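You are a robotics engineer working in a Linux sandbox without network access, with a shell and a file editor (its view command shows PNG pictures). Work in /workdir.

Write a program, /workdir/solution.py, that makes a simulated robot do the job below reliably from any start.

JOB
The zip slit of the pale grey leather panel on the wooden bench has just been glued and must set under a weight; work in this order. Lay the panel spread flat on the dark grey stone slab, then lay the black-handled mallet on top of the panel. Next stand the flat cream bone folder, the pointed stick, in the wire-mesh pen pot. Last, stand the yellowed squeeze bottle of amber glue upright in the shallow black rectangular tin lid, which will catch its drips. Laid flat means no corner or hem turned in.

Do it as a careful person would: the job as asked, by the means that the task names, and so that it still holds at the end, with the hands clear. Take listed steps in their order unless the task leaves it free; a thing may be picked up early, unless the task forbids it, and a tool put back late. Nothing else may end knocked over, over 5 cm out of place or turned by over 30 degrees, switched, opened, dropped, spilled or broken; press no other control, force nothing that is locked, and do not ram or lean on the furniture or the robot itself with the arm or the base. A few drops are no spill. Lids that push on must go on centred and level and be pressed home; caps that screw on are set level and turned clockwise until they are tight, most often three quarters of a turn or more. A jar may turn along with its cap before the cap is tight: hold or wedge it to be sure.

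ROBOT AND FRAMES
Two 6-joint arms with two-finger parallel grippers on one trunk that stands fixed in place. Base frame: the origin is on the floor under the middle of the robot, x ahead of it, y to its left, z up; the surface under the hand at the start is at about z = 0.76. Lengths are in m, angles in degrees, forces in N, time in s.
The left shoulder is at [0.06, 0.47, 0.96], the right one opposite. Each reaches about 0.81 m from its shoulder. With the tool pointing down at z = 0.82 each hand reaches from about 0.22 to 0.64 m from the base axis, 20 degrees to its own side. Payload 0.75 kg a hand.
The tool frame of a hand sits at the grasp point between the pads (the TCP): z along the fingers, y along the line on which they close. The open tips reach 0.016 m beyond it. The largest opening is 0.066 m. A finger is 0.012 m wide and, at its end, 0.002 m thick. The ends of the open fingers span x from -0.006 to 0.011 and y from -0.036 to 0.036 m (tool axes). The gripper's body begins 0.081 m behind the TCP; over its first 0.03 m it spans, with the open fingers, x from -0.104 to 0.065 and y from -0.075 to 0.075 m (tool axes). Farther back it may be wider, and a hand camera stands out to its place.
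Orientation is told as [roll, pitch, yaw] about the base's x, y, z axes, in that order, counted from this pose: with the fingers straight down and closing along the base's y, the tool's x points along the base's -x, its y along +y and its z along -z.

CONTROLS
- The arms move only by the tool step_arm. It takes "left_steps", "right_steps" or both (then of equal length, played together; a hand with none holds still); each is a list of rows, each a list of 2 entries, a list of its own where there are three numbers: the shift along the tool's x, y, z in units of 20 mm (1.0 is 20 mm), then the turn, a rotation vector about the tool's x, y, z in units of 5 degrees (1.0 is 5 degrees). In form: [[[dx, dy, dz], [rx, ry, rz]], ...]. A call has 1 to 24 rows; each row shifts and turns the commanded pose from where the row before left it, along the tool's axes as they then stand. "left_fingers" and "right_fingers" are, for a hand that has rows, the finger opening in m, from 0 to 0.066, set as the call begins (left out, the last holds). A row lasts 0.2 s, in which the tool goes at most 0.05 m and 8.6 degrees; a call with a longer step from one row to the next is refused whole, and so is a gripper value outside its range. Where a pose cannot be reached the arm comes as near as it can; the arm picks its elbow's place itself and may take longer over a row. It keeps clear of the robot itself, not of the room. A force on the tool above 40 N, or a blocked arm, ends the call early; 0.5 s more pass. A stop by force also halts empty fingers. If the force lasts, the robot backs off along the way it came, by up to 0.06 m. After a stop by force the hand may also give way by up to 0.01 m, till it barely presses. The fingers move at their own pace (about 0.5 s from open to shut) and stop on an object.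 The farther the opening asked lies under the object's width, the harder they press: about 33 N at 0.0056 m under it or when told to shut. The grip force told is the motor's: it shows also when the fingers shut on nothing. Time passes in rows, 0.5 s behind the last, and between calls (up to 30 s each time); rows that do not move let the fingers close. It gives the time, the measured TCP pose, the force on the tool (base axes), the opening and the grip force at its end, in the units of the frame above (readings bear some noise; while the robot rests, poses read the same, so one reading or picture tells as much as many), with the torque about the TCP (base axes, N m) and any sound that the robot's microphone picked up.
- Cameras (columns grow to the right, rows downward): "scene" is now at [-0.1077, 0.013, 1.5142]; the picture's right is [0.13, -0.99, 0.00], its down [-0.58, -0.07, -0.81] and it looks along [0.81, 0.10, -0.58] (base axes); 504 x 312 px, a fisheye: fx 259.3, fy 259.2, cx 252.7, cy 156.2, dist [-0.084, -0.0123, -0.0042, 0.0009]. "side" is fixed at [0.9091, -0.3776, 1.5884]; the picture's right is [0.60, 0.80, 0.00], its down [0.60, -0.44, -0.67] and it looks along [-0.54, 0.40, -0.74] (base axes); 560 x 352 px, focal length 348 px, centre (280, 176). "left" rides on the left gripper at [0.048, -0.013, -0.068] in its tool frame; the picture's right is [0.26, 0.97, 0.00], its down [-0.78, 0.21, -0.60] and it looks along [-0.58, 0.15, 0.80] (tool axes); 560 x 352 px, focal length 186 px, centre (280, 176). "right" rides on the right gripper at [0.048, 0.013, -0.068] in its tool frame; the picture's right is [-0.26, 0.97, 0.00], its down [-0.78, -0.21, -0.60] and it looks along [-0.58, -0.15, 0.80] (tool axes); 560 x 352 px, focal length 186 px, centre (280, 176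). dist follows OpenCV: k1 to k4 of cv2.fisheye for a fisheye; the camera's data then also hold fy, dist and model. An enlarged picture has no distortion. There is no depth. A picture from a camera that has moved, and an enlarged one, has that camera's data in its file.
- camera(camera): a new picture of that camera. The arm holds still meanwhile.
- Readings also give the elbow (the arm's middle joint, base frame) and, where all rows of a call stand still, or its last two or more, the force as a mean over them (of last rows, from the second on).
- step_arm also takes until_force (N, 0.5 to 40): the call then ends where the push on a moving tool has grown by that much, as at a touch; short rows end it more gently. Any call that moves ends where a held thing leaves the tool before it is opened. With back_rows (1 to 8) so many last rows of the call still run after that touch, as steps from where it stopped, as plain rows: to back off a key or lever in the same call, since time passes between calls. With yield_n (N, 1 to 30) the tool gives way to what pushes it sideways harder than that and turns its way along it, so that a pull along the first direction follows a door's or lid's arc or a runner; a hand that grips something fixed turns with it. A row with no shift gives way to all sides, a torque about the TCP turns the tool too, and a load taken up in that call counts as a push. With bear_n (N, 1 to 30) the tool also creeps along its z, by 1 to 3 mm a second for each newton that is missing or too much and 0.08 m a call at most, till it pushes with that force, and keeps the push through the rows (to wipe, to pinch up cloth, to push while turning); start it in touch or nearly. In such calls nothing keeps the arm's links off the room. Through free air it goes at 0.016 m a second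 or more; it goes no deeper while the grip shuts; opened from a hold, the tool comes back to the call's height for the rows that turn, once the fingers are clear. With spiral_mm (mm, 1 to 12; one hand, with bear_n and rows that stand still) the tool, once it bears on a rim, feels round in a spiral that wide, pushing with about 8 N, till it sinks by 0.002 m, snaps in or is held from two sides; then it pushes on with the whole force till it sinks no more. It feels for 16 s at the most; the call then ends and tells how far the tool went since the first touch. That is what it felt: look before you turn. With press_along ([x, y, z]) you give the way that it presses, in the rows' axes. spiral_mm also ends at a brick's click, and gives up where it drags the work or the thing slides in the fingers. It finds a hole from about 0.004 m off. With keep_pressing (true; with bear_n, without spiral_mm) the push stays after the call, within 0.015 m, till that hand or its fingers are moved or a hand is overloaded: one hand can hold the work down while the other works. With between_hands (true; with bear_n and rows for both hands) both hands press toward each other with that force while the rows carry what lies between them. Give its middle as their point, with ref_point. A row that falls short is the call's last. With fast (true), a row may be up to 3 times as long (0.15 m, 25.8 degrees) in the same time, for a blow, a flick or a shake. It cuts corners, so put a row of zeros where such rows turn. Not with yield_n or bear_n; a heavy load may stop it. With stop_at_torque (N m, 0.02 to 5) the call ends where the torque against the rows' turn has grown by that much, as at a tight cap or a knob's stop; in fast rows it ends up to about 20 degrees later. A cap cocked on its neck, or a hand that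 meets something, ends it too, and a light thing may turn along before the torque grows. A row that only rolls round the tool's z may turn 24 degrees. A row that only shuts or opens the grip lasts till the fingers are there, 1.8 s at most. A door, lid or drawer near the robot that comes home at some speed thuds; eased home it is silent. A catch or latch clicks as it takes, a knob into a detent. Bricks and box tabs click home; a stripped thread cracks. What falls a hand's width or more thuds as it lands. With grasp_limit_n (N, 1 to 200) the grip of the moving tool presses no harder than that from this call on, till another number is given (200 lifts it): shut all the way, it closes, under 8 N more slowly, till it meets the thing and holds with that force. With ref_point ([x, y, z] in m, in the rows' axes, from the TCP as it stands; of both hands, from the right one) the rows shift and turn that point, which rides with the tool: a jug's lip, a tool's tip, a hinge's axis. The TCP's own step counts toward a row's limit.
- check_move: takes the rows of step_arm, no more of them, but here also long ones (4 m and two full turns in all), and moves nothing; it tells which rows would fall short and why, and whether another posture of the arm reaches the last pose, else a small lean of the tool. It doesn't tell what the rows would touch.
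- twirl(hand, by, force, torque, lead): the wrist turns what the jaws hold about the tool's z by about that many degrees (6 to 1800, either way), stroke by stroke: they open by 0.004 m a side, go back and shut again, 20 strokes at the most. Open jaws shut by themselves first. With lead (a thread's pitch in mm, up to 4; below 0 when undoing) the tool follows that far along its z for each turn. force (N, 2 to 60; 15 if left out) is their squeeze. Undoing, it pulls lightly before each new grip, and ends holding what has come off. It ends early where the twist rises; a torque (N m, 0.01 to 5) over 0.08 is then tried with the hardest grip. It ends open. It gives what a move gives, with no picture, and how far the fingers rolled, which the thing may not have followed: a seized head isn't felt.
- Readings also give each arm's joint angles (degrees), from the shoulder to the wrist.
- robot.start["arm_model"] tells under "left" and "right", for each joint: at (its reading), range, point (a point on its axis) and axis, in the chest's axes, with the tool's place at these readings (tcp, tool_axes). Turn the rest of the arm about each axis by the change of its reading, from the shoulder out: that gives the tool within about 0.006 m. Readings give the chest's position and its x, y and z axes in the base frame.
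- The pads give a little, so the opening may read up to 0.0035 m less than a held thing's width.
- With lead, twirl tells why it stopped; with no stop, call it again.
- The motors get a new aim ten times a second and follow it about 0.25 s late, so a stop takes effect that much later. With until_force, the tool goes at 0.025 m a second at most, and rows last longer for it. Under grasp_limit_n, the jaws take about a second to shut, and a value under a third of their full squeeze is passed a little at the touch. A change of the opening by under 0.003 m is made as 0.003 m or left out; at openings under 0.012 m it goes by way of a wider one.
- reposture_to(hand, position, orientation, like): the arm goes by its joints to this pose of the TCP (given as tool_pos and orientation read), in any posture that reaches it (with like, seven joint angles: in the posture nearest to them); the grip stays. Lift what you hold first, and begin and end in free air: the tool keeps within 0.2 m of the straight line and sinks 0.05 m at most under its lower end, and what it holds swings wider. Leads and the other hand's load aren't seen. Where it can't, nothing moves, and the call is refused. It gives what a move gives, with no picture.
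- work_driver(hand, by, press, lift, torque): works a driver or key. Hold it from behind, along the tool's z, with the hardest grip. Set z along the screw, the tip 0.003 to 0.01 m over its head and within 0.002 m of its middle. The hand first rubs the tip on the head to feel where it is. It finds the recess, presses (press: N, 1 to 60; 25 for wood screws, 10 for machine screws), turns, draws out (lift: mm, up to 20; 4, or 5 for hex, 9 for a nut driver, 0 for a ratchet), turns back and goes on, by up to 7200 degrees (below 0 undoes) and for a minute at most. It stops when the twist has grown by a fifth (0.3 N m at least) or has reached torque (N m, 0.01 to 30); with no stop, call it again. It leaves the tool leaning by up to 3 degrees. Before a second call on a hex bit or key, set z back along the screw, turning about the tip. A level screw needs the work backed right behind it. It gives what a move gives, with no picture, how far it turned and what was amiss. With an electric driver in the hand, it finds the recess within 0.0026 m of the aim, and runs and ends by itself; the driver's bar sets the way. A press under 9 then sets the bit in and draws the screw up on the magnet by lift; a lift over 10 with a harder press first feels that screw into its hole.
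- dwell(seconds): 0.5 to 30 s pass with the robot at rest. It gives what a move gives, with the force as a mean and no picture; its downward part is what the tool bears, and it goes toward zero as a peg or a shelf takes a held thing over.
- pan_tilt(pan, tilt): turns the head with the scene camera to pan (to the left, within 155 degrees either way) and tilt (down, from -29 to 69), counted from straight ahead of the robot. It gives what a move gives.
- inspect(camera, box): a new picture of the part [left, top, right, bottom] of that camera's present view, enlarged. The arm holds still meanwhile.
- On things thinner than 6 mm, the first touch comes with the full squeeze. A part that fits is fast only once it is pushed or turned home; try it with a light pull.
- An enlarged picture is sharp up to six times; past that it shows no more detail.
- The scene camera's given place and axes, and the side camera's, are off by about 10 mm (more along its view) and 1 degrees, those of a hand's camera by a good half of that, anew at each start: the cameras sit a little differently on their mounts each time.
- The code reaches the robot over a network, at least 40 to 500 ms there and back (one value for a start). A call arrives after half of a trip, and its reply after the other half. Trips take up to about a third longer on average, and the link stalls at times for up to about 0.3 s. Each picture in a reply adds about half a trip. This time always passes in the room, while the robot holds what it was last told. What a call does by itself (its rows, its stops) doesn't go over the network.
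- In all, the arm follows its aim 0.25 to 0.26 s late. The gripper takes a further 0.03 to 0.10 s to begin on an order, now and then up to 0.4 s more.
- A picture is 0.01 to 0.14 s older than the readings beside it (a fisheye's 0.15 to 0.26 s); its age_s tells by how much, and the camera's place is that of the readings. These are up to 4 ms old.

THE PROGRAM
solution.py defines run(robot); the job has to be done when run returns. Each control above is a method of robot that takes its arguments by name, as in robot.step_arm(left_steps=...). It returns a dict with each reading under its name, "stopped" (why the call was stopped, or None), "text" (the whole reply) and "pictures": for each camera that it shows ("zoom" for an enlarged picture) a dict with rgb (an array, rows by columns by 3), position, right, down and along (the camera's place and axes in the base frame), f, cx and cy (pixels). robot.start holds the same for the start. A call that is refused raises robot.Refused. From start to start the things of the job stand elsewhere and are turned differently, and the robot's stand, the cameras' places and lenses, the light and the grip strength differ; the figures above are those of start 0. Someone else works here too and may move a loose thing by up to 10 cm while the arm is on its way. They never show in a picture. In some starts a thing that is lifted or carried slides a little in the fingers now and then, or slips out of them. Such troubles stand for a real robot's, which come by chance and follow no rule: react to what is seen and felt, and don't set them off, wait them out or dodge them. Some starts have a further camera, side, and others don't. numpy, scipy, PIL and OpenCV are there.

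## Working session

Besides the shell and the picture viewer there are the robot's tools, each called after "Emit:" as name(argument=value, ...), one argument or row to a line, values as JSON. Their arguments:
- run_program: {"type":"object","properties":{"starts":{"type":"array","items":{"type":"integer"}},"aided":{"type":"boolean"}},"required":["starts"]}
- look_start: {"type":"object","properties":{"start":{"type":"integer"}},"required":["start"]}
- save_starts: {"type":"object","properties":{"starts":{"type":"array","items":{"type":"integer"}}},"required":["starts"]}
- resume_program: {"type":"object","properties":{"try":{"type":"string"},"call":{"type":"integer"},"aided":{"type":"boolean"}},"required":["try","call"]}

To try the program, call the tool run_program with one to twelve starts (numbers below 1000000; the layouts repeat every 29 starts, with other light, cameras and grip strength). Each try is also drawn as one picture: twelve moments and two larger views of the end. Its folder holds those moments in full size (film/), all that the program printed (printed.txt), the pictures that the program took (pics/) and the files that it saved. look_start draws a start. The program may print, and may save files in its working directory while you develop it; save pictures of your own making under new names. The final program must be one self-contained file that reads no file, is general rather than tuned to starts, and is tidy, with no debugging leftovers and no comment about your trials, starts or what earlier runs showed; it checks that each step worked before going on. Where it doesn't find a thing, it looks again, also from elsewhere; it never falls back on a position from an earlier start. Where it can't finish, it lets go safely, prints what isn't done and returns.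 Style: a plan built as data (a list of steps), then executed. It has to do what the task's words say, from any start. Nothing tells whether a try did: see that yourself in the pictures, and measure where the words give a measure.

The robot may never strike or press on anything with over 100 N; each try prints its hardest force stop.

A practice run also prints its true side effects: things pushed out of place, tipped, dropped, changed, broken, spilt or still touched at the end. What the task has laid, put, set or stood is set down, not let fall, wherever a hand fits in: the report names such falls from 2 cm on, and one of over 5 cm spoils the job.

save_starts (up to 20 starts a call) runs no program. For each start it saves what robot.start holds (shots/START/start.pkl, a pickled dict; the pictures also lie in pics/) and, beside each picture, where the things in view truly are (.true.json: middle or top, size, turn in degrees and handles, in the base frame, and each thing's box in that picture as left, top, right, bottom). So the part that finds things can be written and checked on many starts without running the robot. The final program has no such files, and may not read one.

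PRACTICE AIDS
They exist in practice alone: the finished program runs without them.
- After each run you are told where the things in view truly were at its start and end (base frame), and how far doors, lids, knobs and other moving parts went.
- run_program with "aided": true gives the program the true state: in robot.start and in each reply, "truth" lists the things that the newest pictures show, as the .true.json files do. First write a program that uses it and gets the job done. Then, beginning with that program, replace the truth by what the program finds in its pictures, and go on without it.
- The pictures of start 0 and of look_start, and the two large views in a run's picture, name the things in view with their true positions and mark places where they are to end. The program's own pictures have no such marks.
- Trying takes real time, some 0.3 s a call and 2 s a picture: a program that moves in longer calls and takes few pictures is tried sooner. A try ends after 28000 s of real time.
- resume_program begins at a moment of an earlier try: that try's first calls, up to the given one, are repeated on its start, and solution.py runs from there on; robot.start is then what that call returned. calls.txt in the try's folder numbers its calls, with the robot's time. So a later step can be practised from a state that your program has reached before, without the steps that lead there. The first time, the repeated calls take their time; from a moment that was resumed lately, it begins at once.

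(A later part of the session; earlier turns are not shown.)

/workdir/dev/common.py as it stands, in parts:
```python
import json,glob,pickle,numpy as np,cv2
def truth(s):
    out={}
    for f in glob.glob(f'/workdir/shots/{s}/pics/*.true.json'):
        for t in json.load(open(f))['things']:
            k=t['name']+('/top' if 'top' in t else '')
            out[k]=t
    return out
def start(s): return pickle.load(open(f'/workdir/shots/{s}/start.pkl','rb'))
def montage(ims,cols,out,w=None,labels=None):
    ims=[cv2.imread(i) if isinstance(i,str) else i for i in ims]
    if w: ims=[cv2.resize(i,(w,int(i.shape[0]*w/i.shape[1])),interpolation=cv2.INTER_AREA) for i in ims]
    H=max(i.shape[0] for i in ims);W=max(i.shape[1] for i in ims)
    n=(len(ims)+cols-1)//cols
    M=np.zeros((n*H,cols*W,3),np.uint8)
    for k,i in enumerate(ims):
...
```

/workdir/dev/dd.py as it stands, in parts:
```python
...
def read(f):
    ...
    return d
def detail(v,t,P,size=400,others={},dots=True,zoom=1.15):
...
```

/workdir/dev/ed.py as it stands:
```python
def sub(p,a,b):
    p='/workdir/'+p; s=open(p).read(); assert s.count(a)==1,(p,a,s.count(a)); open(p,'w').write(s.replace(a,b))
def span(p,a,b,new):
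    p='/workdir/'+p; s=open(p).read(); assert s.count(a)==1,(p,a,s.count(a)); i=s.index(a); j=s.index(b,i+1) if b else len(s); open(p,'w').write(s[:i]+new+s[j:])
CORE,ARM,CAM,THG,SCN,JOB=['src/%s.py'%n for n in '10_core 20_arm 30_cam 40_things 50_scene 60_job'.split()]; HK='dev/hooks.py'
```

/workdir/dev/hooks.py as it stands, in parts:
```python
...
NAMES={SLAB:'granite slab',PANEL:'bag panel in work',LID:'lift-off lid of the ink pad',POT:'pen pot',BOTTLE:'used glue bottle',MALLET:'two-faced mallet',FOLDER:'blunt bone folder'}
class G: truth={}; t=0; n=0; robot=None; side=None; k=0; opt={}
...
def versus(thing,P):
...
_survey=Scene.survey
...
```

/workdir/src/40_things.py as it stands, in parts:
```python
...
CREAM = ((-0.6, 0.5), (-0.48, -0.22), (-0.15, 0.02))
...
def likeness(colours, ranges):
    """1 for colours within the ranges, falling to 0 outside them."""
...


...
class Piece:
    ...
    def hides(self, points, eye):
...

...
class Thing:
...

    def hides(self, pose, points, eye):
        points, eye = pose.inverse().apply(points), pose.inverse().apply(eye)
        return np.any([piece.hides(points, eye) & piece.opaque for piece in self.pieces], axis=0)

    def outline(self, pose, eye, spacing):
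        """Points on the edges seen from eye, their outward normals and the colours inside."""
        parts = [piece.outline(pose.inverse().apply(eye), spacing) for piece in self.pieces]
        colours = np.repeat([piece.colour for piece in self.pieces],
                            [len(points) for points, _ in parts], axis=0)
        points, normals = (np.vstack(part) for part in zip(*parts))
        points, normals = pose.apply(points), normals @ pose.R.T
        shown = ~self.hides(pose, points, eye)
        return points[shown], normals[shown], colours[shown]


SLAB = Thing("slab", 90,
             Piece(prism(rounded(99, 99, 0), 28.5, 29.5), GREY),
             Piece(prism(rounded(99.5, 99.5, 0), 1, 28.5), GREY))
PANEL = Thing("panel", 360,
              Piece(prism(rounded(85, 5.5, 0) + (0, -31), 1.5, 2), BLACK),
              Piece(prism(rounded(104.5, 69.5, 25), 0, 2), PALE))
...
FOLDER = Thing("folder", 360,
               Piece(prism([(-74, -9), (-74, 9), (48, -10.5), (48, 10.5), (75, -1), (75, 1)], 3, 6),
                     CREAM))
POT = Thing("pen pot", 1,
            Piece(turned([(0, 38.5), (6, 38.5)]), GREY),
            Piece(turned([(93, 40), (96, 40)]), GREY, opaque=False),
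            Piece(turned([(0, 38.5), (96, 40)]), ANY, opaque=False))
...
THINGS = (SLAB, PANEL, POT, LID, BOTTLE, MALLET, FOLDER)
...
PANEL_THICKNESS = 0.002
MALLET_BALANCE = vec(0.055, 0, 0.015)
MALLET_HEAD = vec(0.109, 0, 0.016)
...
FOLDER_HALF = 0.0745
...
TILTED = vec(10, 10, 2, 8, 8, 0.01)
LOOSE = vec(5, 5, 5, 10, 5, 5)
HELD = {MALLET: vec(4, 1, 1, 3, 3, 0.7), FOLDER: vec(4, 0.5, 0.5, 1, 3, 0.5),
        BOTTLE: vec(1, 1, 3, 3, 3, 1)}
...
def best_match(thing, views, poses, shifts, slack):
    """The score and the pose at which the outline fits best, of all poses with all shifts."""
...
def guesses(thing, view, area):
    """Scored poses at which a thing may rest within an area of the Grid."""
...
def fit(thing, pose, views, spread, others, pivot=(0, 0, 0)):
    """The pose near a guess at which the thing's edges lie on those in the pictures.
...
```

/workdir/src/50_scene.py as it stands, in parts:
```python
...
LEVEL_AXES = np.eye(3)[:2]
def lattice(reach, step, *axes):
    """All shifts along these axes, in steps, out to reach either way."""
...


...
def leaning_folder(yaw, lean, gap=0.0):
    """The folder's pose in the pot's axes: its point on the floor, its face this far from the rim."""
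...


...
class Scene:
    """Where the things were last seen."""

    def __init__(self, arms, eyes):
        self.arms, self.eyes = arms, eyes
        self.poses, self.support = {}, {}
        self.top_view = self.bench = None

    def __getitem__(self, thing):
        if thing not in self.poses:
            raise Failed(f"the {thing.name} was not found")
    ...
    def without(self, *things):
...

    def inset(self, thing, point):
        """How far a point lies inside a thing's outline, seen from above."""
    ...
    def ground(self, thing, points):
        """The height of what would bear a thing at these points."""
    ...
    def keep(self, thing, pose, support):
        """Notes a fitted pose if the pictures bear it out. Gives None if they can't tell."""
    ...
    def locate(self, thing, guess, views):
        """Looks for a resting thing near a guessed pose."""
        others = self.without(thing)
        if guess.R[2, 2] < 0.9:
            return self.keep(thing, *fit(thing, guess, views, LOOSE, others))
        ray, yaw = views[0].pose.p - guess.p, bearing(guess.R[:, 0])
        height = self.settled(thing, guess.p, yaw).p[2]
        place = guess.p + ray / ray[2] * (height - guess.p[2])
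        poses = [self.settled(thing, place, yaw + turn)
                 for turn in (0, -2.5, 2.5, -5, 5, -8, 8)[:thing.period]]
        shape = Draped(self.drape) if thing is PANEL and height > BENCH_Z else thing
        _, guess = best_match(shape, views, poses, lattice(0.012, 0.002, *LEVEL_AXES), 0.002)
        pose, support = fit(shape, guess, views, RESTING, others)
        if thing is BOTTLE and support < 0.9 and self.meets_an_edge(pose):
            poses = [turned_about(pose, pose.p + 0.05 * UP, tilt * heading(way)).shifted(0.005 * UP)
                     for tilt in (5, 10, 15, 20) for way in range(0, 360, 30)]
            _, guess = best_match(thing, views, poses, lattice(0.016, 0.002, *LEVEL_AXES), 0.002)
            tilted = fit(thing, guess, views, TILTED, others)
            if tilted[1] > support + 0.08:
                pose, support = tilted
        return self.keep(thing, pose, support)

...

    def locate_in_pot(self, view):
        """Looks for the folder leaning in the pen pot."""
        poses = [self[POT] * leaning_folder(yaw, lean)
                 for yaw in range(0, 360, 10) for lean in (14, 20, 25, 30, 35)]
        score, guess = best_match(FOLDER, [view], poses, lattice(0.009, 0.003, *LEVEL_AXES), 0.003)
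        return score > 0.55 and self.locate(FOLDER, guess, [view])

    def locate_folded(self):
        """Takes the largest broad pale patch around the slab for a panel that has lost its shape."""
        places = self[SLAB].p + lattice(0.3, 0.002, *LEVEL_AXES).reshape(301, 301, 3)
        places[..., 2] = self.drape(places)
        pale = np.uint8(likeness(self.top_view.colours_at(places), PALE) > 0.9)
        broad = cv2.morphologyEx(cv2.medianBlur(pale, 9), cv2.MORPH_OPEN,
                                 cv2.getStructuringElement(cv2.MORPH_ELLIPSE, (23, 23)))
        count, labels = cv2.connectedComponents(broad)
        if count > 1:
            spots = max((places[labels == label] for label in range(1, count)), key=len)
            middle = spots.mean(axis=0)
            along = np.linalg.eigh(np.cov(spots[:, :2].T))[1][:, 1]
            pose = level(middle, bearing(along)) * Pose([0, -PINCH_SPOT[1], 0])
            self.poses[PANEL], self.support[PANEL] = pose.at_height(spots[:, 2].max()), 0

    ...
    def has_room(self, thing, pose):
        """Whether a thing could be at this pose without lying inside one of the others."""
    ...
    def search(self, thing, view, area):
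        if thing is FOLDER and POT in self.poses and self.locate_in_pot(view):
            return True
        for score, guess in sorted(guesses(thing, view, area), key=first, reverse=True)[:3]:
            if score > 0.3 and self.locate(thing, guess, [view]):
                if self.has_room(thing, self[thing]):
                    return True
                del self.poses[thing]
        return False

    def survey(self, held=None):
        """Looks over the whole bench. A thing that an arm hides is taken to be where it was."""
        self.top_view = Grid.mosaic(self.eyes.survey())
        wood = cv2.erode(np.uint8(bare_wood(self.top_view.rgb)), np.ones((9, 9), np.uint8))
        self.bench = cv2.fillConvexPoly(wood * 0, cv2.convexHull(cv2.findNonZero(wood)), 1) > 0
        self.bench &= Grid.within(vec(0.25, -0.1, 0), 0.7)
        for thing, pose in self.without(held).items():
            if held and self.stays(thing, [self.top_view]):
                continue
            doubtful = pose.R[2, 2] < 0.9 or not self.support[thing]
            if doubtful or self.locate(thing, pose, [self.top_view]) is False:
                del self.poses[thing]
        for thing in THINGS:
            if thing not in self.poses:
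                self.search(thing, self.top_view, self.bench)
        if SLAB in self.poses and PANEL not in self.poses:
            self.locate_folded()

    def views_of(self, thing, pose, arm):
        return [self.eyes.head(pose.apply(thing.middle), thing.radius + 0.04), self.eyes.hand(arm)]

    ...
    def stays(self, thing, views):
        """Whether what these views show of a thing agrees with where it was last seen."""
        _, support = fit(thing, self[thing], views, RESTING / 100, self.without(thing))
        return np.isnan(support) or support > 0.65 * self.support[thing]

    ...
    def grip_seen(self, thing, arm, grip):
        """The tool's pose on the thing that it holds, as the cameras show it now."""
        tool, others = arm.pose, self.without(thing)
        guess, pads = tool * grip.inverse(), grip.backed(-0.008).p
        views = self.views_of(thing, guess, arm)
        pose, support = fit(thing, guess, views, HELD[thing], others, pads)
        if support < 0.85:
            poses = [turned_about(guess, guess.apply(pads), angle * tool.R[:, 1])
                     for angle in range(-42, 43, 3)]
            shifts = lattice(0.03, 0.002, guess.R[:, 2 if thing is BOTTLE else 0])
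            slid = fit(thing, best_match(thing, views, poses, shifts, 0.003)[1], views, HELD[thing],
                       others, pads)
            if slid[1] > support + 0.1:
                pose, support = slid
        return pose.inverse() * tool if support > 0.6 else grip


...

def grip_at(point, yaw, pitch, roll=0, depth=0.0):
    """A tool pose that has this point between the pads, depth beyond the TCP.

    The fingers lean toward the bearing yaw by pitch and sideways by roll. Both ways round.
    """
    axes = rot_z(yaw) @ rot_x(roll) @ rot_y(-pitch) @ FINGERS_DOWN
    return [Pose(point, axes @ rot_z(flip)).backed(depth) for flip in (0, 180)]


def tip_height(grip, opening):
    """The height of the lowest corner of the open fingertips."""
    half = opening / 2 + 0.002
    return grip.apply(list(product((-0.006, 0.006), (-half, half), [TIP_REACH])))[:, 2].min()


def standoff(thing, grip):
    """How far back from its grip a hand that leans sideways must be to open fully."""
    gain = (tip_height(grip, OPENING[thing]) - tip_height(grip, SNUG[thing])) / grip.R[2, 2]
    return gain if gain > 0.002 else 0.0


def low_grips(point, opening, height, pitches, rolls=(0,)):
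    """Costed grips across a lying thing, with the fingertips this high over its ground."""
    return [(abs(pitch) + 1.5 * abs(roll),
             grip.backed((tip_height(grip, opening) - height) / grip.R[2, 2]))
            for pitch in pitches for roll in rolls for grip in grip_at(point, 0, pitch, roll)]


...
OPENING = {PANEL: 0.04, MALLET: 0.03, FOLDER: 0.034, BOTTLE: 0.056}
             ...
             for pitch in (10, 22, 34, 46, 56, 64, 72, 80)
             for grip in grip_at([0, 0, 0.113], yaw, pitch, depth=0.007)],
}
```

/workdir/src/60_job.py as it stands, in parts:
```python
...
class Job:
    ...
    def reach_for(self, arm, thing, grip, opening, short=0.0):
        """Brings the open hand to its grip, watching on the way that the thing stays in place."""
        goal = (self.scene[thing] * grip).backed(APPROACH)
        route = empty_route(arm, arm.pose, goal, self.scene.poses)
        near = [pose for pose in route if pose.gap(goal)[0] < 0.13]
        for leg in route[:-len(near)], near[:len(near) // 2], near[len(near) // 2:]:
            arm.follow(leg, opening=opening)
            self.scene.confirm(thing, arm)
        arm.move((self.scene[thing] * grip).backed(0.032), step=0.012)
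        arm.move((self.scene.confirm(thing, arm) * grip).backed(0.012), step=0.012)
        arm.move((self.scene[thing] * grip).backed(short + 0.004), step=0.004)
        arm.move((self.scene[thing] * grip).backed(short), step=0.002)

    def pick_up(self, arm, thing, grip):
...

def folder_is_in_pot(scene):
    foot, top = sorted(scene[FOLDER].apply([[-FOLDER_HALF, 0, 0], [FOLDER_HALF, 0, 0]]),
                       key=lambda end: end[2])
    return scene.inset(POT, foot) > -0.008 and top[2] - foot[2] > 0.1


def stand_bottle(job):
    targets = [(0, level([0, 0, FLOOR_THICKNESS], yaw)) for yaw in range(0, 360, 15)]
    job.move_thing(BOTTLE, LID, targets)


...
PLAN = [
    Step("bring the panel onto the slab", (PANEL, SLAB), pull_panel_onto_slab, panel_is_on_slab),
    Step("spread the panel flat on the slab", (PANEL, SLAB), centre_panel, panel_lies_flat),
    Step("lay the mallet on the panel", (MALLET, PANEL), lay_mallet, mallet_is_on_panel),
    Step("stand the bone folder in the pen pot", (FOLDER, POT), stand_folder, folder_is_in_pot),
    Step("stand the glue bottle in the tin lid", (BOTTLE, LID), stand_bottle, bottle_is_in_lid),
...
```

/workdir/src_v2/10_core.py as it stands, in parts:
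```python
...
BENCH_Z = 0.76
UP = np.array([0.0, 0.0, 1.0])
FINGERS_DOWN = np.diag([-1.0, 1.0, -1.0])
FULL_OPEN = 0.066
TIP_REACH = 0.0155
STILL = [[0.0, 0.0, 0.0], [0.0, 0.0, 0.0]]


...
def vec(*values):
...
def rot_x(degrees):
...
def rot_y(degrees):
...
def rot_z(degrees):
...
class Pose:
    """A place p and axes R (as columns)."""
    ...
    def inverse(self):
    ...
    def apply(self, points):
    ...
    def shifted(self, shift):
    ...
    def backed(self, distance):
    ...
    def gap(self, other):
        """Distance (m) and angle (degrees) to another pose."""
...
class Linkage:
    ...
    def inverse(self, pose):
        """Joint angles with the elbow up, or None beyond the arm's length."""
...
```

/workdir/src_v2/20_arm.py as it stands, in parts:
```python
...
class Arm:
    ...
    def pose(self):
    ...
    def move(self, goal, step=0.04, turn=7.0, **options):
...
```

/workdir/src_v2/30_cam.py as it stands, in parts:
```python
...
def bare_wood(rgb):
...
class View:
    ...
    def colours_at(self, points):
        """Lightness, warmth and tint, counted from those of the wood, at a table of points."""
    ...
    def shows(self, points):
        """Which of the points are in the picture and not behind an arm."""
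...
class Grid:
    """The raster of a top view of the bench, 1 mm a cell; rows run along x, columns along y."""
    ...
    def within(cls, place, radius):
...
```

```bash
cd /workdir && python - <<'E'
exec(open('dev/ed.py').read())
sub(CORE,'TIP_REACH = 0.0155\n','TIP_REACH = 0.0155\nPAD_DEPTH = 0.009\n')
sub(THG,'MALLET_BALANCE = vec(0.055, 0, 0.015)','MALLET_BALANCE = vec(0.06, 0, 0.015)')
sub(SCN,'grip.backed(-0.008).p','grip.backed(-PAD_DEPTH).p')
span(SCN,'def grip_at(','def tip_height','''def grip_at(point, yaw, pitch, roll=0):
    """A tool pose that has this point between the middles of the pads.

    The fingers lean toward the bearing yaw by pitch and sideways by roll. Both ways round.
    """
    axes = rot_z(yaw) @ rot_x(roll) @ rot_y(-pitch) @ FINGERS_DOWN
    return [Pose(point, axes @ rot_z(flip)).backed(PAD_DEPTH) for flip in (0, 180)]


''')
sub(SCN,'with the fingertips this high over its ground','with the fingertips at least this high over its ground')
sub(SCN,'grip.backed((tip_height(grip, opening) - height) / grip.R[2, 2]))','grip.backed(min(tip_height(grip, opening) - height, 0) / grip.R[2, 2]))')
sub(SCN,', yaw, pitch, depth=0.007)',', yaw, pitch)')
span(SCN,'def standoff(','def low_grips','''def standoff(thing, grip):
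    """How far back from its grip a hand that leans sideways must be to open clear of the ground."""
    return min(tip_height(grip, OPENING[thing]), 0) / grip.R[2, 2]


''')
sub(JOB,'''        arm.move((self.scene[thing] * grip).backed(short + 0.004), step=0.004)
        arm.move((self.scene[thing] * grip).backed(short), step=0.002)
''','''        goal = (self.scene[thing] * grip).backed(short)
        arm.move(goal.backed(0.004), step=0.004)
        for _ in range(3):
            arm.move(goal, step=0.002)
            if abs((goal.p - arm.pose.p) @ goal.R[:, 2]) < 0.0018:
                break
''')
E
cat > dev/pot.py <<'E'
exec(open('/workdir/dev/dd.py').read())
for r in sorted(glob.glob('/workdir/runs/021_*')+glob.glob('/workdir/runs/020_*')+glob.glob('/workdir/runs/018_*')):
  fs=sorted(glob.glob(r+'/d*_survey.pkl')); o=[]
  for f in fs[0],fs[-1]:
    d=read(f); s=Scene([],None); s.poses=dict(d['poses']); v=d['views'][0]
    poses=[s[POT]*leaning_folder(yaw,lean) for yaw in range(0,360,10) for lean in (14,20,25,30,35)]
    sc,g=best_match(FOLDER,[v],poses,lattice(0.009,0.003,*LEVEL_AXES),0.003)
    P,sup=fit(FOLDER,g,[v],LOOSE,s.without(FOLDER)); t=G.truth[NAMES[FOLDER]]
    o.append('%s score %.2f sup %.2f %s'%('IN ' if t['tilt']>30 else 'out',sc,sup,versus(FOLDER,P) if t['tilt']>30 else ''))
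  print(r[14:],*o)
E
python dev/pot.py
```

```text
018_start0 out score 0.43 sup 0.82  IN  score 0.42 sup 0.85 err [87.  51.8 61.7] -28.2 tilt 55/180
018_start13 out score 0.44 sup 0.84  IN  score 0.64 sup 0.96 err [ 6.2 -0.2 -1.2] -4.5 tilt 74/73
018_start14 out score 0.42 sup 0.88  IN  score 0.67 sup 0.99 err [ 2.1  2.7 -2.3] -2.2 tilt 56/55
018_start2 out score 0.48 sup 0.82  IN  score 0.64 sup 0.98 err [-4.1  1.1 -0.3] 0.9 tilt 55/55
018_start21 out score 0.48 sup 0.92  out score 0.48 sup 0.97 
018_start8 out score 0.51 sup 0.97  IN  score 0.59 sup 0.97 err [-1.3 -1.9 -2.4] 11.2 tilt 72/74
020_start13 out score 0.44 sup 0.90  IN  score 0.67 sup 0.97 err [ 7.1  0.6 -3.4] -1.3 tilt 56/55
020_start2 out score 0.45 sup 0.82  out score 0.40 sup 0.87 
020_start21 out score 0.47 sup 0.94  IN  score 0.64 sup 0.92 err [ 8.2  0.4 -1.4] -1.6 tilt 56/56
020_start8 out score 0.50 sup 0.90  IN  score 0.62 sup 0.96 err [ 2.  -2.2 -3.6] 2.1 tilt 55/55
021_start0 out score 0.45 sup 0.82  out score 0.44 sup 0.84 
021_start1 out score 0.41 sup 0.69  IN  score 0.72 sup 0.97 err [-4.4  2.1  1.5] 2.2 tilt 76/75
021_start10 out score 0.51 sup 0.94  IN  score 0.64 sup 0.90 err [13.   1.4 -1.2] -0.2 tilt 55/55
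021_start11 out score 0.45 sup 0.82  IN  score 0.65 sup 0.97 err [ 3.8 -2.1 -2. ] 1.7 tilt 55/55
021_start12 out score 0.54 sup 0.88  IN  score 0.52 sup 0.90 err [  2.    9.8 -10.7] -27.3 tilt 54/72
021_start15 out score 0.52 sup 1.00  IN  score 0.69 sup 1.00 err [ 0.1  4.9 -0.5] 0.1 tilt 74/73
021_start2 out score 0.45 sup 0.79  IN  score 0.66 sup 0.97 err [-0.   1.3 -3.3] -0.2 tilt 55/55
021_start3 out score 0.48 sup 0.95  IN  score 0.69 sup 0.97 err [ 1.8 -1.9 -1.8] 0.2 tilt 74/74
021_start5 out score 0.43 sup 0.84  IN  score 0.65 sup 0.96 err [ 2.6 -1.1 -2. ] 7.1 tilt 72/74
021_start6 out score 0.50 sup 1.00  IN  score 0.69 sup 0.96 err [-8.4  5.2 -0.5] 0.9 tilt 75/75
021_start7 out score 0.47 sup 0.97  IN  score 0.64 sup 0.97 err [-2.7 -0.9 -2.9] 1.7 tilt 55/55
021_start9 out score 0.43 sup 0.78  IN  score 0.72 sup 0.98 err [2.5 3.1 1.4] -2.5 tilt 74/73
```

```bash
cd /workdir && cat > dev/pot.py <<'E'
exec(open('/workdir/dev/dd.py').read())
ims=[];R={0:[],1:[]}
for r in sorted(glob.glob('/workdir/runs/021_*')+glob.glob('/workdir/runs/020_*')+glob.glob('/workdir/runs/018_*')):
  fs=sorted(glob.glob(r+'/d*_survey.pkl'))
  for f in fs[0],fs[-1]:
    d=read(f); s=Scene([],None); s.poses=dict(d['poses']); v=d['views'][0]; t=G.truth[NAMES[FOLDER]]; IN=30<t['tilt']<100
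    poses=[s[POT]*leaning_folder(yaw,lean)*Pose([0,side,0]) for yaw in range(0,360,6) for lean in (12,16,20,25,30,35) for side in (-.012,-.006,0,.006,.012)]
    line=np.linspace((-.07,0,.004),(-.005,0,.004),66)
    c=v.colours_at(np.array([p.apply(line) for p in poses]))
    rough=np.linalg.norm(c[:,2:]-c[:,:-2],axis=-1)
    sc=[((likeness(c[:,1:-1],CREAM)>a)*(rough<b)).mean(axis=1).max() for a in (.5,.9) for b in (.02,.035,.06)]
    R[IN].append(sc)
    if IN: ims.append(detail(v,POT,s[POT].shifted(.02*UP),size=260,zoom=1.25,dots=False))
np.set_printoptions(precision=2)
print(np.sort(R[0],axis=0)[-4:]);print(np.sort(R[1],axis=0)[:4])
montage(ims,6,'dev/v.png')
E
python dev/pot.py
```

```text
[[0.06 0.2  0.39 0.02 0.08 0.25]
 [0.08 0.23 0.41 0.02 0.09 0.27]
 [0.11 0.25 0.52 0.03 0.11 0.27]
 [0.14 0.44 0.67 0.03 0.28 0.36]]
[[0.7  0.84 0.92 0.14 0.14 0.17]
 [0.89 0.95 1.   0.89 0.95 1.  ]
 [0.92 0.98 1.   0.92 0.98 1.  ]
 [0.95 1.   1.   0.94 1.   1.  ]]
```

View /workdir/dev/v.png

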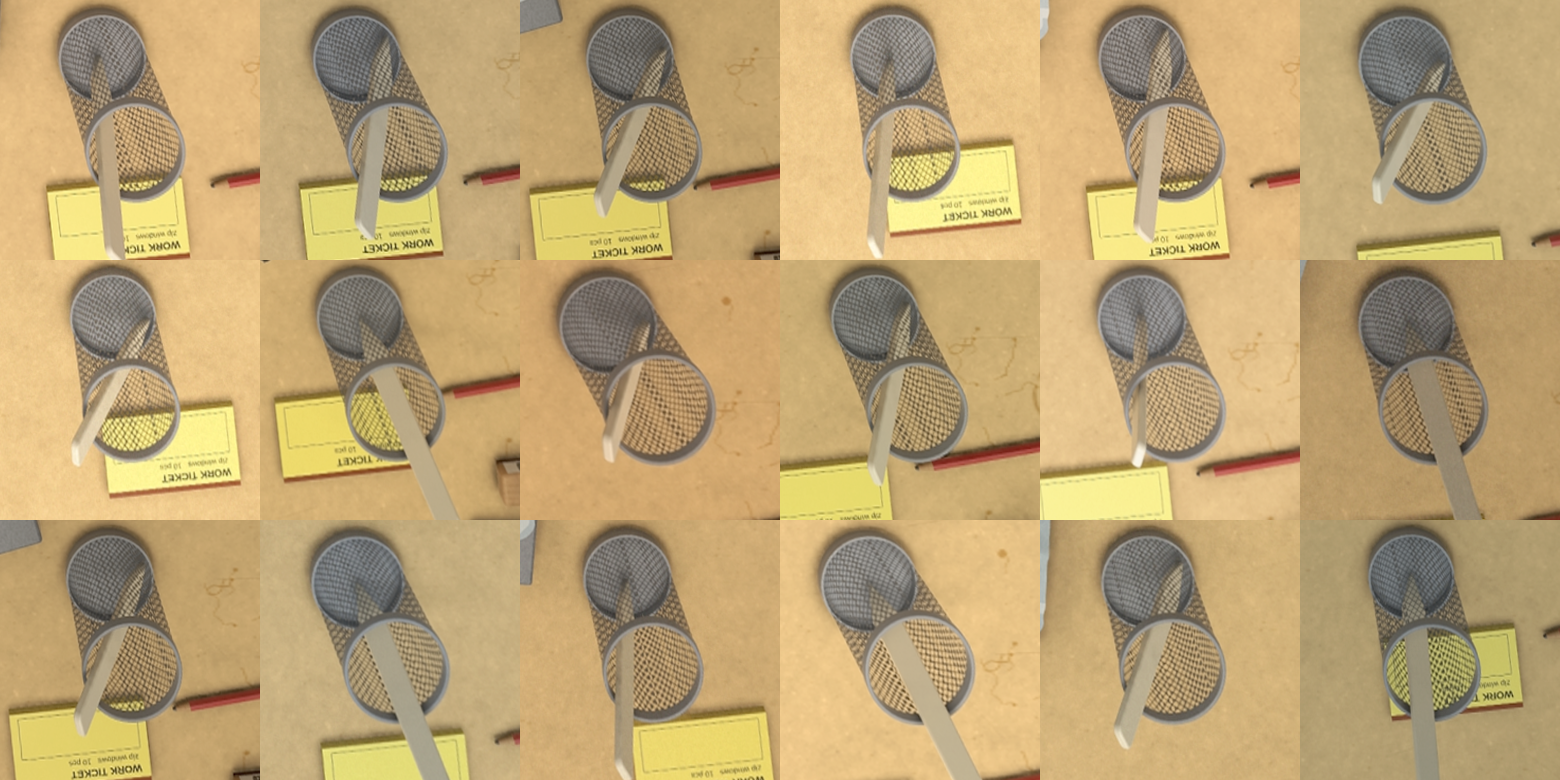

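```bash
cd /workdir && python - <<'E'
exec(open('dev/ed.py').read())
span(SCN,'    def locate_in_pot(','    def locate_folded','''    def locate_in_pot(self, view):
        """Looks for the folder leaning in the pen pot: a smooth cream stripe across the mesh."""
        poses = [self[POT] * leaning_folder(yaw, lean) * Pose([0, side / 1000, 0])
                 for yaw, lean, side in product(range(0, 360, 5), range(11, 37, 4), range(-12, 13, 6))]
        line = np.linspace((-0.065, 0, 0.004), (-0.005, 0, 0.004), 61)
        colours = view.colours_at(np.array([pose.apply(line) for pose in poses]))
        smooth = np.linalg.norm(colours[:, 2:] - colours[:, :-2], axis=-1) < 0.03
        scores = np.mean(smooth & (likeness(colours[:, 1:-1], CREAM) > 0.5), axis=1)
        pose = poses[scores.argmax()]
        return view.shows(pose.apply(line)).all() and self.keep(FOLDER, pose, scores.max())

''')
sub(SCN,'''        if guess.R[2, 2] < 0.9:
            return self.keep(thing, *fit(thing, guess, views, LOOSE, others))
''','')
sub(THG,'LOOSE = vec(5, 5, 5, 10, 5, 5)\n','')
sub(THG,'''    def hides(self, pose, points, eye):
        points, eye = pose.inverse().apply(points), pose.inverse().apply(eye)
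        return np.any([piece.hides(points, eye) & piece.opaque for piece in self.pieces], axis=0)
''','''    def hides(self, pose, points, eye, even_faintly=True):
        points, eye = pose.inverse().apply(points), pose.inverse().apply(eye)
        return np.any([piece.hides(points, eye) for piece in self.pieces
                       if piece.opaque or even_faintly], axis=0)
''')
sub(THG,'shown = ~self.hides(pose, points, eye)','shown = ~self.hides(pose, points, eye, even_faintly=False)')
E
cat > dev/pot.py <<'E'
exec(open('/workdir/dev/dd.py').read())
R={}
for r in sorted(glob.glob('/workdir/runs/021_*')):
  for f in sorted(glob.glob(r+'/d*.pkl')):
    d=read(f); s=Scene([],None); s.poses=dict(d['poses']); v=d['views'][-1]; t=G.truth[NAMES[FOLDER]]; IN=30<t['tilt']<100
    if d.get('thing') is FOLDER and d['squeeze']>5 or d.get('thing') is POT: continue
    res=[]; s.keep=lambda t,p,sup: res.append(sup); s.locate_in_pot(v)
    if res: R.setdefault((len(d['views']),IN),[]).append((round(res[0],2),round(np.linalg.norm(v.pose.p-s[POT].p),2)))
for k,v in sorted(R.items()): v=sorted(v); print(k,len(v),np.array(v[:8] if k[1] else v[-8:]).tolist())
E
python dev/pot.py
```

```text
(1, False) 70 [[0.2, 0.94], [0.22, 0.94], [0.22, 0.94], [0.34, 0.94], [0.36, 0.94], [0.36, 0.94], [0.36, 0.94], [0.39, 0.94]]
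(1, True) 43 [[0.75, 0.98], [0.85, 0.98], [0.85, 0.98], [0.85, 0.98], [0.85, 0.98], [1.0, 0.93], [1.0, 0.93], [1.0, 0.93]]
(2, False) 28 [[0.37, 0.32], [0.37, 0.45], [0.44, 0.3], [0.47, 0.62], [0.58, 0.32], [0.83, 0.41], [0.85, 0.41], [1.0, 0.29]]
(2, True) 9 [[0.31, 0.37], [0.32, 0.48], [0.37, 0.55], [0.42, 0.32], [0.8, 0.23], [0.81, 0.25], [0.85, 0.22], [1.0, 0.28]]
```

```bash
cd /workdir && python - <<'E'
exec(open('dev/ed.py').read())
sub(SCN,'    def locate_in_pot(self, view):','    def locate_in_pot(self, expected):')
sub(SCN,'colours = view.colours_at(np.array([pose.apply(line)','colours = self.top_view.colours_at(np.array([pose.apply(line)')
sub(SCN,'''        pose = poses[scores.argmax()]
        return view.shows(pose.apply(line)).all() and self.keep(FOLDER, pose, scores.max())
''','''        if scores.max() > (0.45 if expected else 0.68):
            self.poses[FOLDER], self.support[FOLDER] = poses[scores.argmax()], 0

    def folder_is_in_pot(self):
        if FOLDER not in self.poses:
            return False
        foot, top = sorted(self[FOLDER].apply([[-FOLDER_HALF, 0, 0], [FOLDER_HALF, 0, 0]]),
                           key=lambda end: end[2])
        return self.inset(POT, foot) > -0.012 and foot[2] < BENCH_Z + 0.02 < top[2] - 0.08
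''')
sub(SCN,'''        if thing is FOLDER and POT in self.poses and self.locate_in_pot(view):
            return True
''','')
span(SCN,'''        for thing, pose in self.without(held).items():''','    def views_of','''        was_in_pot = self.folder_is_in_pot()
        for thing, pose in self.without(held).items():
            if held and self.stays(thing, [self.top_view]):
                continue
            doubtful = pose.R[2, 2] < 0.9 or not self.support[thing]
            if doubtful or self.locate(thing, pose, [self.top_view]) is False:
                del self.poses[thing]
        for thing in THINGS:
            if thing is FOLDER and thing not in self.poses and POT in self.poses:
                self.locate_in_pot(was_in_pot)
            if thing not in self.poses:
                self.search(thing, self.top_view, self.bench)
            if thing is PANEL and thing not in self.poses and SLAB in self.poses:
                self.locate_folded()

''')
sub(SCN,'return np.isnan(support) or support > 0.65 * self.support[thing]','return np.isnan(support) or support >= 0.65 * self.support[thing]')
sub(SCN,'''    """Where the things were last seen."""
''','''    """Where the things were last seen, and what share of their edges was found (their support)."""
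''')
span(JOB,'def folder_is_in_pot(','def stand_bottle','')
sub(JOB,'stand_folder, folder_is_in_pot)','stand_folder, Scene.folder_is_in_pot)')
E
cat > dev/surv.py <<'E'
# replays all dumped surveys offline from scratch (no prior) and with prior
exec(open('/workdir/dev/dd.py').read())
class E_:
    def survey(s): return None
for r in sorted(sum([glob.glob('/workdir/runs/'+a) for a in sys.argv[1:]],[])):
  fs=sorted(glob.glob(r+'/d*_survey.pkl'))
  for f in fs[0],fs[-1]:
    d=read(f); s=Scene([],E_()); Grid.mosaic=lambda v: d['views'][0]; s.survey(); o=[]
    for t in THINGS:
        if t not in s.poses: o.append('MISSING '+t.name); continue
        e=np.abs(np.fromstring(versus(t,s[t]).split('[')[1].split(']')[0],sep=' ')).max()
        o.append('%.2f'%s.support[t]+('' if e<6 else '(%s %.0f)'%(t.name,e)))
    print(f[14:-11],*o,[int(all(t in s.poses for t in st.things) and bool(st.check(s))) for st in PLAN])
E
python dev/surv.py '021*'
```

```text
021_start0/d001 1.00 0.99 0.99 0.83 0.99 0.96 0.99 [0, 0, 0, 0, 0]
021_start0/d024 0.83 0.00(panel 14) 0.99 0.82 0.99 0.96 0.99 [0, 0, 0, 0, 0]
021_start1/d001 0.96 0.99 0.99 0.88 0.82 0.96 0.99 [0, 0, 0, 0, 0]
021_start1/d044 0.72 0.83(panel 6) 0.94 MISSING tin lid 0.96 0.98 0.00 [1, 1, 1, 1, 0]
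021_start10/d001 0.85 0.95 1.00 0.91 0.91 0.91 1.00 [0, 0, 0, 0, 0]
021_start10/d047 0.73 0.92 0.97 MISSING tin lid 0.99(glue bottle 8) 0.96 0.00 [1, 1, 1, 1, 0]
021_start11/d001 1.00 0.98 1.00 0.90 0.99 0.97 1.00 [0, 0, 0, 0, 0]
021_start11/d034 0.88 0.88 0.98 0.69(tin lid 615) 0.93(glue bottle 6) 0.97 0.00 [1, 1, 1, 1, 0]
021_start12/d001 1.00(slab 8) 0.98 0.99(pen pot 12) 0.78(tin lid 8) 0.99(glue bottle 10) 0.99(mallet 8) 1.00(folder 9) [0, 0, 0, 0, 0]
021_start12/d042 0.86(slab 8) 0.79 0.95(pen pot 12) MISSING tin lid 0.98(glue bottle 13) 0.99(mallet 6) 0.00(folder 11) [1, 1, 1, 1, 0]
021_start15/d001 0.86 0.99 0.98 0.95 0.99 0.95(mallet 10) 1.00 [0, 0, 0, 0, 0]
021_start15/d039 0.66 0.87(panel 6) 0.92 MISSING tin lid 0.97 0.96 0.00(folder 39) [1, 1, 1, 1, 0]
021_start2/d001 0.99 0.98 0.99 0.95 0.85 0.94 1.00 [0, 0, 0, 0, 0]
021_start2/d047 0.79 0.81 0.97 MISSING tin lid 0.99 0.98 0.00(folder 10) [1, 1, 1, 1, 0]
021_start3/d001 0.95 0.98 0.99 0.97 0.99 0.88 1.00 [0, 0, 0, 0, 0]
021_start3/d043 0.82 0.87 0.95 MISSING tin lid 0.99 0.98 0.00(folder 32) [1, 1, 1, 1, 0]
021_start5/d001 0.98 0.98 0.99 0.92 0.99 0.95 1.00 [0, 0, 0, 0, 0]
021_start5/d042 0.82 0.83 0.96 MISSING tin lid 0.99(glue bottle 8) 0.96 0.00(folder 19) [1, 1, 1, 1, 0]
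021_start6/d001 0.85(slab 9) 1.00(panel 10) 0.99(pen pot 8) 0.93(tin lid 6) 0.99(glue bottle 6) 0.91 1.00(folder 10) [0, 0, 0, 0, 0]
021_start6/d054 0.65(slab 9) 0.88(panel 11) 0.95(pen pot 8) MISSING tin lid 0.99 0.95(mallet 8) 0.00(folder 40) [1, 1, 1, 1, 0]
021_start7/d001 0.93 0.98(panel 9) 0.98 0.87 0.99 0.98(mallet 6) 1.00 [0, 0, 0, 0, 0]
021_start7/d047 0.71 0.79(panel 10) 0.96 0.69(tin lid 484) 0.98 0.99(mallet 8) 0.00(folder 18) [1, 1, 1, 1, 0]
021_start9/d001 0.91 0.96 0.99 0.92 0.99 0.99 1.00 [0, 0, 0, 0, 0]
021_start9/d034 0.81 0.86 0.94 MISSING tin lid 0.95(glue bottle 7) 0.99 0.00(folder 12) [1, 1, 1, 1, 0]
```

```bash
cd /workdir && for s in 6 1; do grep " cal " runs/021_start$s/log.txt; sed -n '/STEP stand the glue/,/STEP ->/p' runs/021_start$s/log.txt | grep -v "slab\|panel\|folder\|pot"| tail -22 | cut -c1-140; done
```

```text
38 cal [-5.3  2.8 15.7 -0.2 -0.5  0. ] [-0.7  0.   0.5  3.7  2.7 -0. ] [ 1.   0.1 -0.  -1.3  1.1  1.2]
323   fingers l [596.6  41.5 875.1] F[-15.  15.   6.] w55.4 -> l [597.8  40.8 874.9] F[-5.  3.  5.] w29.9
325    mv 4 l [595.2  45.3 893.7] F[ 15. -16. -11.] w29.9 off [ -1.4   3.1 -10.5] 0.9 e73
326    mv 2 l [596.6  43.  904.2] F[ -2.   2. -10.] w29.9 off [-0.1  0.8 -0. ] 0.5 e72
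326   fit#111 glue bottle 2 held 1.00 [599.  40. 790.] 0 err [-9.2  5.1  0.8] 0.3 tilt 2/1
326   HELD glue bottle before: err [-7.   5.7  0.9] 0.4 tilt 0/1 after: err [-9.2  5.1  0.8] 0.3 tilt 2/1 w29.9
326   fit#114 tin lid 1 held 0.82 [ 398. -210.  760.] 95 err [-6.3  1.8 -0.2] 0.8 tilt 0/0
326 survey d51 missing [] cpu 1
332    mv 20 l [ 393.2 -205.2  898.8] F[ 14. -24. -14.] w29.9 off [-0.6  0.3 -9.4] 2.0 e54
332   fit#118 tin lid 2 held 0.80 [ 398. -210.  760.] 95 err [-6.3  1.7 -0.2] 0.8 tilt 0/0
332   fit#119 glue bottle 2 held 0.97 [ 399. -204.  785.] -40 err [-8.   4.8  2.7] -0.3 tilt 3/3
332   HELD glue bottle before: err [-7.7  3.6  2.6] -0.4 tilt 2/3 after: err [-8.   4.8  2.7] -0.3 tilt 3/3 w29.9
334    mv 2 l [ 394.7 -205.   900.9] F[-1.  0.  3.] w29.9 off [0.7 0.3 6.8] 0.6 e54
336    mv 5 l [ 395.3 -206.9  889.8] F[-12.  22.   7.] w29.9 off [ 1.3 -1.6  5.7] 1.0 e53
338    mv 7 l [ 394.7 -204.4  880.9] F[-1.  4.  6.] w29.9 off [0.7 0.9 4.8] 0.6 e54
339    mv 2 l [ 394.2 -207.5  880.8] F[-11.  21.  10.] w29.9 off [ 0.2 -2.2  2.7] 0.6 e52
341   fingers l [ 394.2 -207.5  880.8] F[-11.  21.  10.] w29.9 -> l [ 394.5 -206.9  877.8] F[-7. 14.  7.] w56.2
344    mv 4 l [ 361.9 -162.4  878.4] F[ 10. -20. -10.] w56.2 off [-1.7  3.8 -6.3] 0.9 e75
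349    mv 21 l [ 248.7  502.6 1042.6] F[ -8.  -3. -10.] w56.2 off [-1.3  2.6 -7.4] 3.8 e122
349   fit#122 tin lid 1  0.78 [ 397. -210.  760.] 94 err [-7.4  1.8 -0.2] -0.1 tilt 0/0
349   fit#123 glue bottle 1  1.00 [ 403. -215.  764.] -32 err [-5.4  3.  -0. ] -0.3 tilt 0/0
349 survey d54 missing [] cpu 1
349 STEP -> True
37 cal [-6.3 11.9  1.   0.3 -0.3 -0.5] [ 1.2 -0.2  0.3 -2.4  1.5 -2.2] [ 0.3  0.   0.1  0.1 -0.1 -0.3]
270    mv 2 r [494.9 119.4 874.7] F[-12. -18.   6.] w56.0 off [ 0.6 -0.7 -0.5] 0.1 e52
271   fingers r [494.9 119.4 874.7] F[-12. -18.   6.] w56.0 -> r [495.3 119.8 874.7] F[-5. -6.  5.] w29.9
273    mv 4 r [494.4 119.2 894.8] F[  1.   2. -10.] w29.9 off [  0.1  -1.  -10.4] 0.9 e51
274    mv 2 r [494.3 118.1 900.3] F[ 11.  19. -11.] w29.9 off [-0.  -2.1 -4.9] 0.5 e52
274   fit#88 glue bottle 2 held 0.92 [501. 123. 783.] -8 err [-1.6  5.7 -3. ] -0.0 tilt 1/0
274   HELD glue bottle before: err [-2.2  3.8 -0.9] -0.0 tilt 1/0 after: err [-1.6  5.7 -3. ] -0.0 tilt 1/0 w29.9
274   fit#91 tin lid 1 held 1.00 [ 537. -334.  760.] 108 err [ 0.1  3.1 -0.2] 0.7 tilt 0/0
274 survey d41 missing [] cpu 1
286    mv 25 r [ 534.3 -324.6  915.3] F[-11.  -9.   2.] w29.9 off [0.9 3.6 3.8] 2.0 e76
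286   fit#95 tin lid 2 held 0.81 [ 537. -334.  760.] 108 err [ 0.   3.  -0.2] 0.7 tilt 0/0
286   fit#96 glue bottle 2 held 0.97 [ 539. -323.  799.] -102 err [ 1.7  2.3 -0.7] -0.3 tilt 4/3
286   HELD glue bottle before: err [ 1.1  0.6 -2.3] -0.3 tilt 2/3 after: err [ 1.7  2.3 -0.7] -0.3 tilt 4/3 w29.9
288    mv 3 r [ 531.7 -330.2  893.8] F[-1. -0.  2.] w29.9 off [-1.6 -1.8 -2. ] 0.5 e77
289    mv 3 r [ 535.5 -327.6  888.2] F[-13.  -9.   4.] w29.9 off [2.2 0.8 2.4] 0.6 e76
291    mv 6 r [ 532.7 -330.1  879.2] F[2. 2. 6.] w29.9 off [-0.6 -1.7  1.5] 0.2 e77
293   fingers r [ 532.7 -330.1  879.2] F[2. 2. 6.] w29.9 -> r [ 532.6 -330.2  879.1] F[ 3.  2. -0.] w56.0
295    mv 4 r [ 513.5 -284.   896.1] F[-12. -14.   3.] w56.0 off [-1.   0.7  0.9] 0.5 e71
299    mv 17 r [ 247.2 -498.9 1046.8] F[ 2.  0. -8.] w56.0 off [-2.8  1.1 -3.2] 1.1 e122
299   fit#99 tin lid 1  0.83 [ 536. -335.  760.] 106 err [-0.5  2.2 -0.3] -0.6 tilt 0/0
299   fit#100 glue bottle 1  1.00 [ 533. -335.  764.] -97 err [0.1 3.2 0. ] -0.3 tilt 0/0
299 survey d44 missing [] cpu 1
299 STEP -> True
```

```bash
cd /workdir && cat > dev/false.py <<'E'
# best false candidates per thing in first/last surveys
exec(open('/workdir/dev/dd.py').read())
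R={t:[] for t in THINGS}; T={t:[] for t in THINGS}
for r in sorted(sum([glob.glob('/workdir/runs/'+a) for a in sys.argv[1:]],[])):
  fs=sorted(glob.glob(r+'/d*_survey.pkl'))
  for f in fs[0],fs[-1]:
    d=read(f); v=d['views'][0]; s=Scene([],None)
    wood = cv2.erode(np.uint8(bare_wood(v.rgb)), np.ones((9, 9), np.uint8))
    bench = (cv2.fillConvexPoly(wood * 0, cv2.convexHull(cv2.findNonZero(wood)), 1) > 0)&Grid.within(vec(0.25, -0.1, 0), 0.7)
    for t in THINGS:
        if t not in d['poses']: continue
        s.poses={k:p for k,p in d['poses'].items() if k is not t}
        for sc,g in sorted(guesses(t,v,bench),key=first,reverse=True)[:3]:
            if sc<.3: continue
            res=[]; s.keep=lambda t,p,sup: res.append((p,sup)); s.locate(t,g,[v]); p,sup=res[0]
            if sup!=sup or not s.has_room(t,p): continue
            (R if p.gap(d['poses'][t])[0]>.015 else T)[t].append((round(sup,2),round(float(sc),2),f[18:-11],(p.p[:2]*1000).astype(int).tolist()))
for t in THINGS: print(t.name,'\n  false',sorted(R[t])[-4:],'\n  true',[x[:2] for x in sorted(T[t])[:4]],[x[:2] for x in sorted(T[t],key=lambda x:x[1])[:4]])
E
python dev/false.py '021*' '018*'
```

```text
slab 
  false [(0.73, 0.33, 'start6/d001', [218, -215]), (0.78, 0.32, 'start3/d001', [223, -217]), (0.81, 0.33, 'start0/d001', [225, -122]), (0.81, 0.33, 'start0/d001', [225, -122])] 
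  true [(0.78, 0.55), (0.78, 0.61), (0.79, 0.58), (0.79, 0.62)] [(0.93, 0.53), (0.78, 0.55), (0.97, 0.55), (0.99, 0.57)]
panel 
  false [(0.37, 0.31, 'start14/d001', [284, -115]), (0.53, 0.41, 'start11/d034', [389, -23]), (0.55, 0.36, 'start10/d047', [266, 54]), (0.59, 0.4, 'start8/d066', [367, -40])] 
  true [(0.52, 0.47), (0.85, 0.56), (0.85, 0.56), (0.86, 0.57)] [(0.52, 0.47), (0.94, 0.54), (0.88, 0.55), (0.85, 0.56)]
pen pot 
  false [(0.08, 0.3, 'start15/d001', [421, -351]), (0.2, 0.31, 'start3/d001', [414, -212]), (0.36, 0.3, 'start6/d001', [230, -153]), (0.55, 0.39, 'start6/d054', [280, -33])] 
  true [(0.94, 0.53), (0.98, 0.51), (0.98, 0.51), (0.98, 0.55)] [(1.0, 0.5), (0.98, 0.51), (0.98, 0.51), (0.99, 0.52)]
tin lid 
  false [(0.67, 0.37, 'start7/d047', [463, 151]), (0.69, 0.35, 'start10/d001', [424, 334]), (0.69, 0.42, 'start11/d034', [524, 295]), (0.73, 0.41, 'start1/d001', [535, 258])] 
  true [(0.6, 0.35), (0.78, 0.88), (0.81, 0.85), (0.82, 0.85)] [(0.6, 0.35), (0.81, 0.85), (0.82, 0.85), (0.82, 0.85)]
glue bottle 
  false [(0.61, 0.33, 'start6/d054', [379, -178]), (0.64, 0.3, 'start14/d053', [434, -161]), (0.67, 0.31, 'start13/d058', [519, -346]), (0.77, 0.34, 'start8/d066', [323, 18])] 
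  true [(0.82, 0.58), (0.85, 0.6), (0.85, 0.6), (0.87, 0.57)] [(0.91, 0.55), (1.0, 0.56), (0.99, 0.57), (0.99, 0.57)]
mallet 
  false [(0.58, 0.42, 'start6/d054', [244, 27]), (0.61, 0.38, 'start6/d054', [317, 25]), (0.63, 0.42, 'start8/d066', [341, -66]), (0.71, 0.42, 'start2/d054', [542, 142])] 
  true [(0.44, 0.42), (0.88, 0.77), (0.89, 0.78), (0.91, 0.72)] [(0.44, 0.42), (0.95, 0.59), (0.99, 0.6), (0.98, 0.61)]
folder 
  false [(0.93, 0.4, 'start5/d001', [547, 210]), (0.93, 0.69, 'start1/d044', [650, 310]), (0.95, 0.39, 'start0/d040', [470, 435]), (0.97, 0.59, 'start8/d066', [668, 115])] 
  true [(0.98, 0.76), (0.98, 0.76), (0.99, 0.77), (0.99, 0.77)] [(0.98, 0.76), (0.98, 0.76), (0.99, 0.77), (0.99, 0.77)]
```

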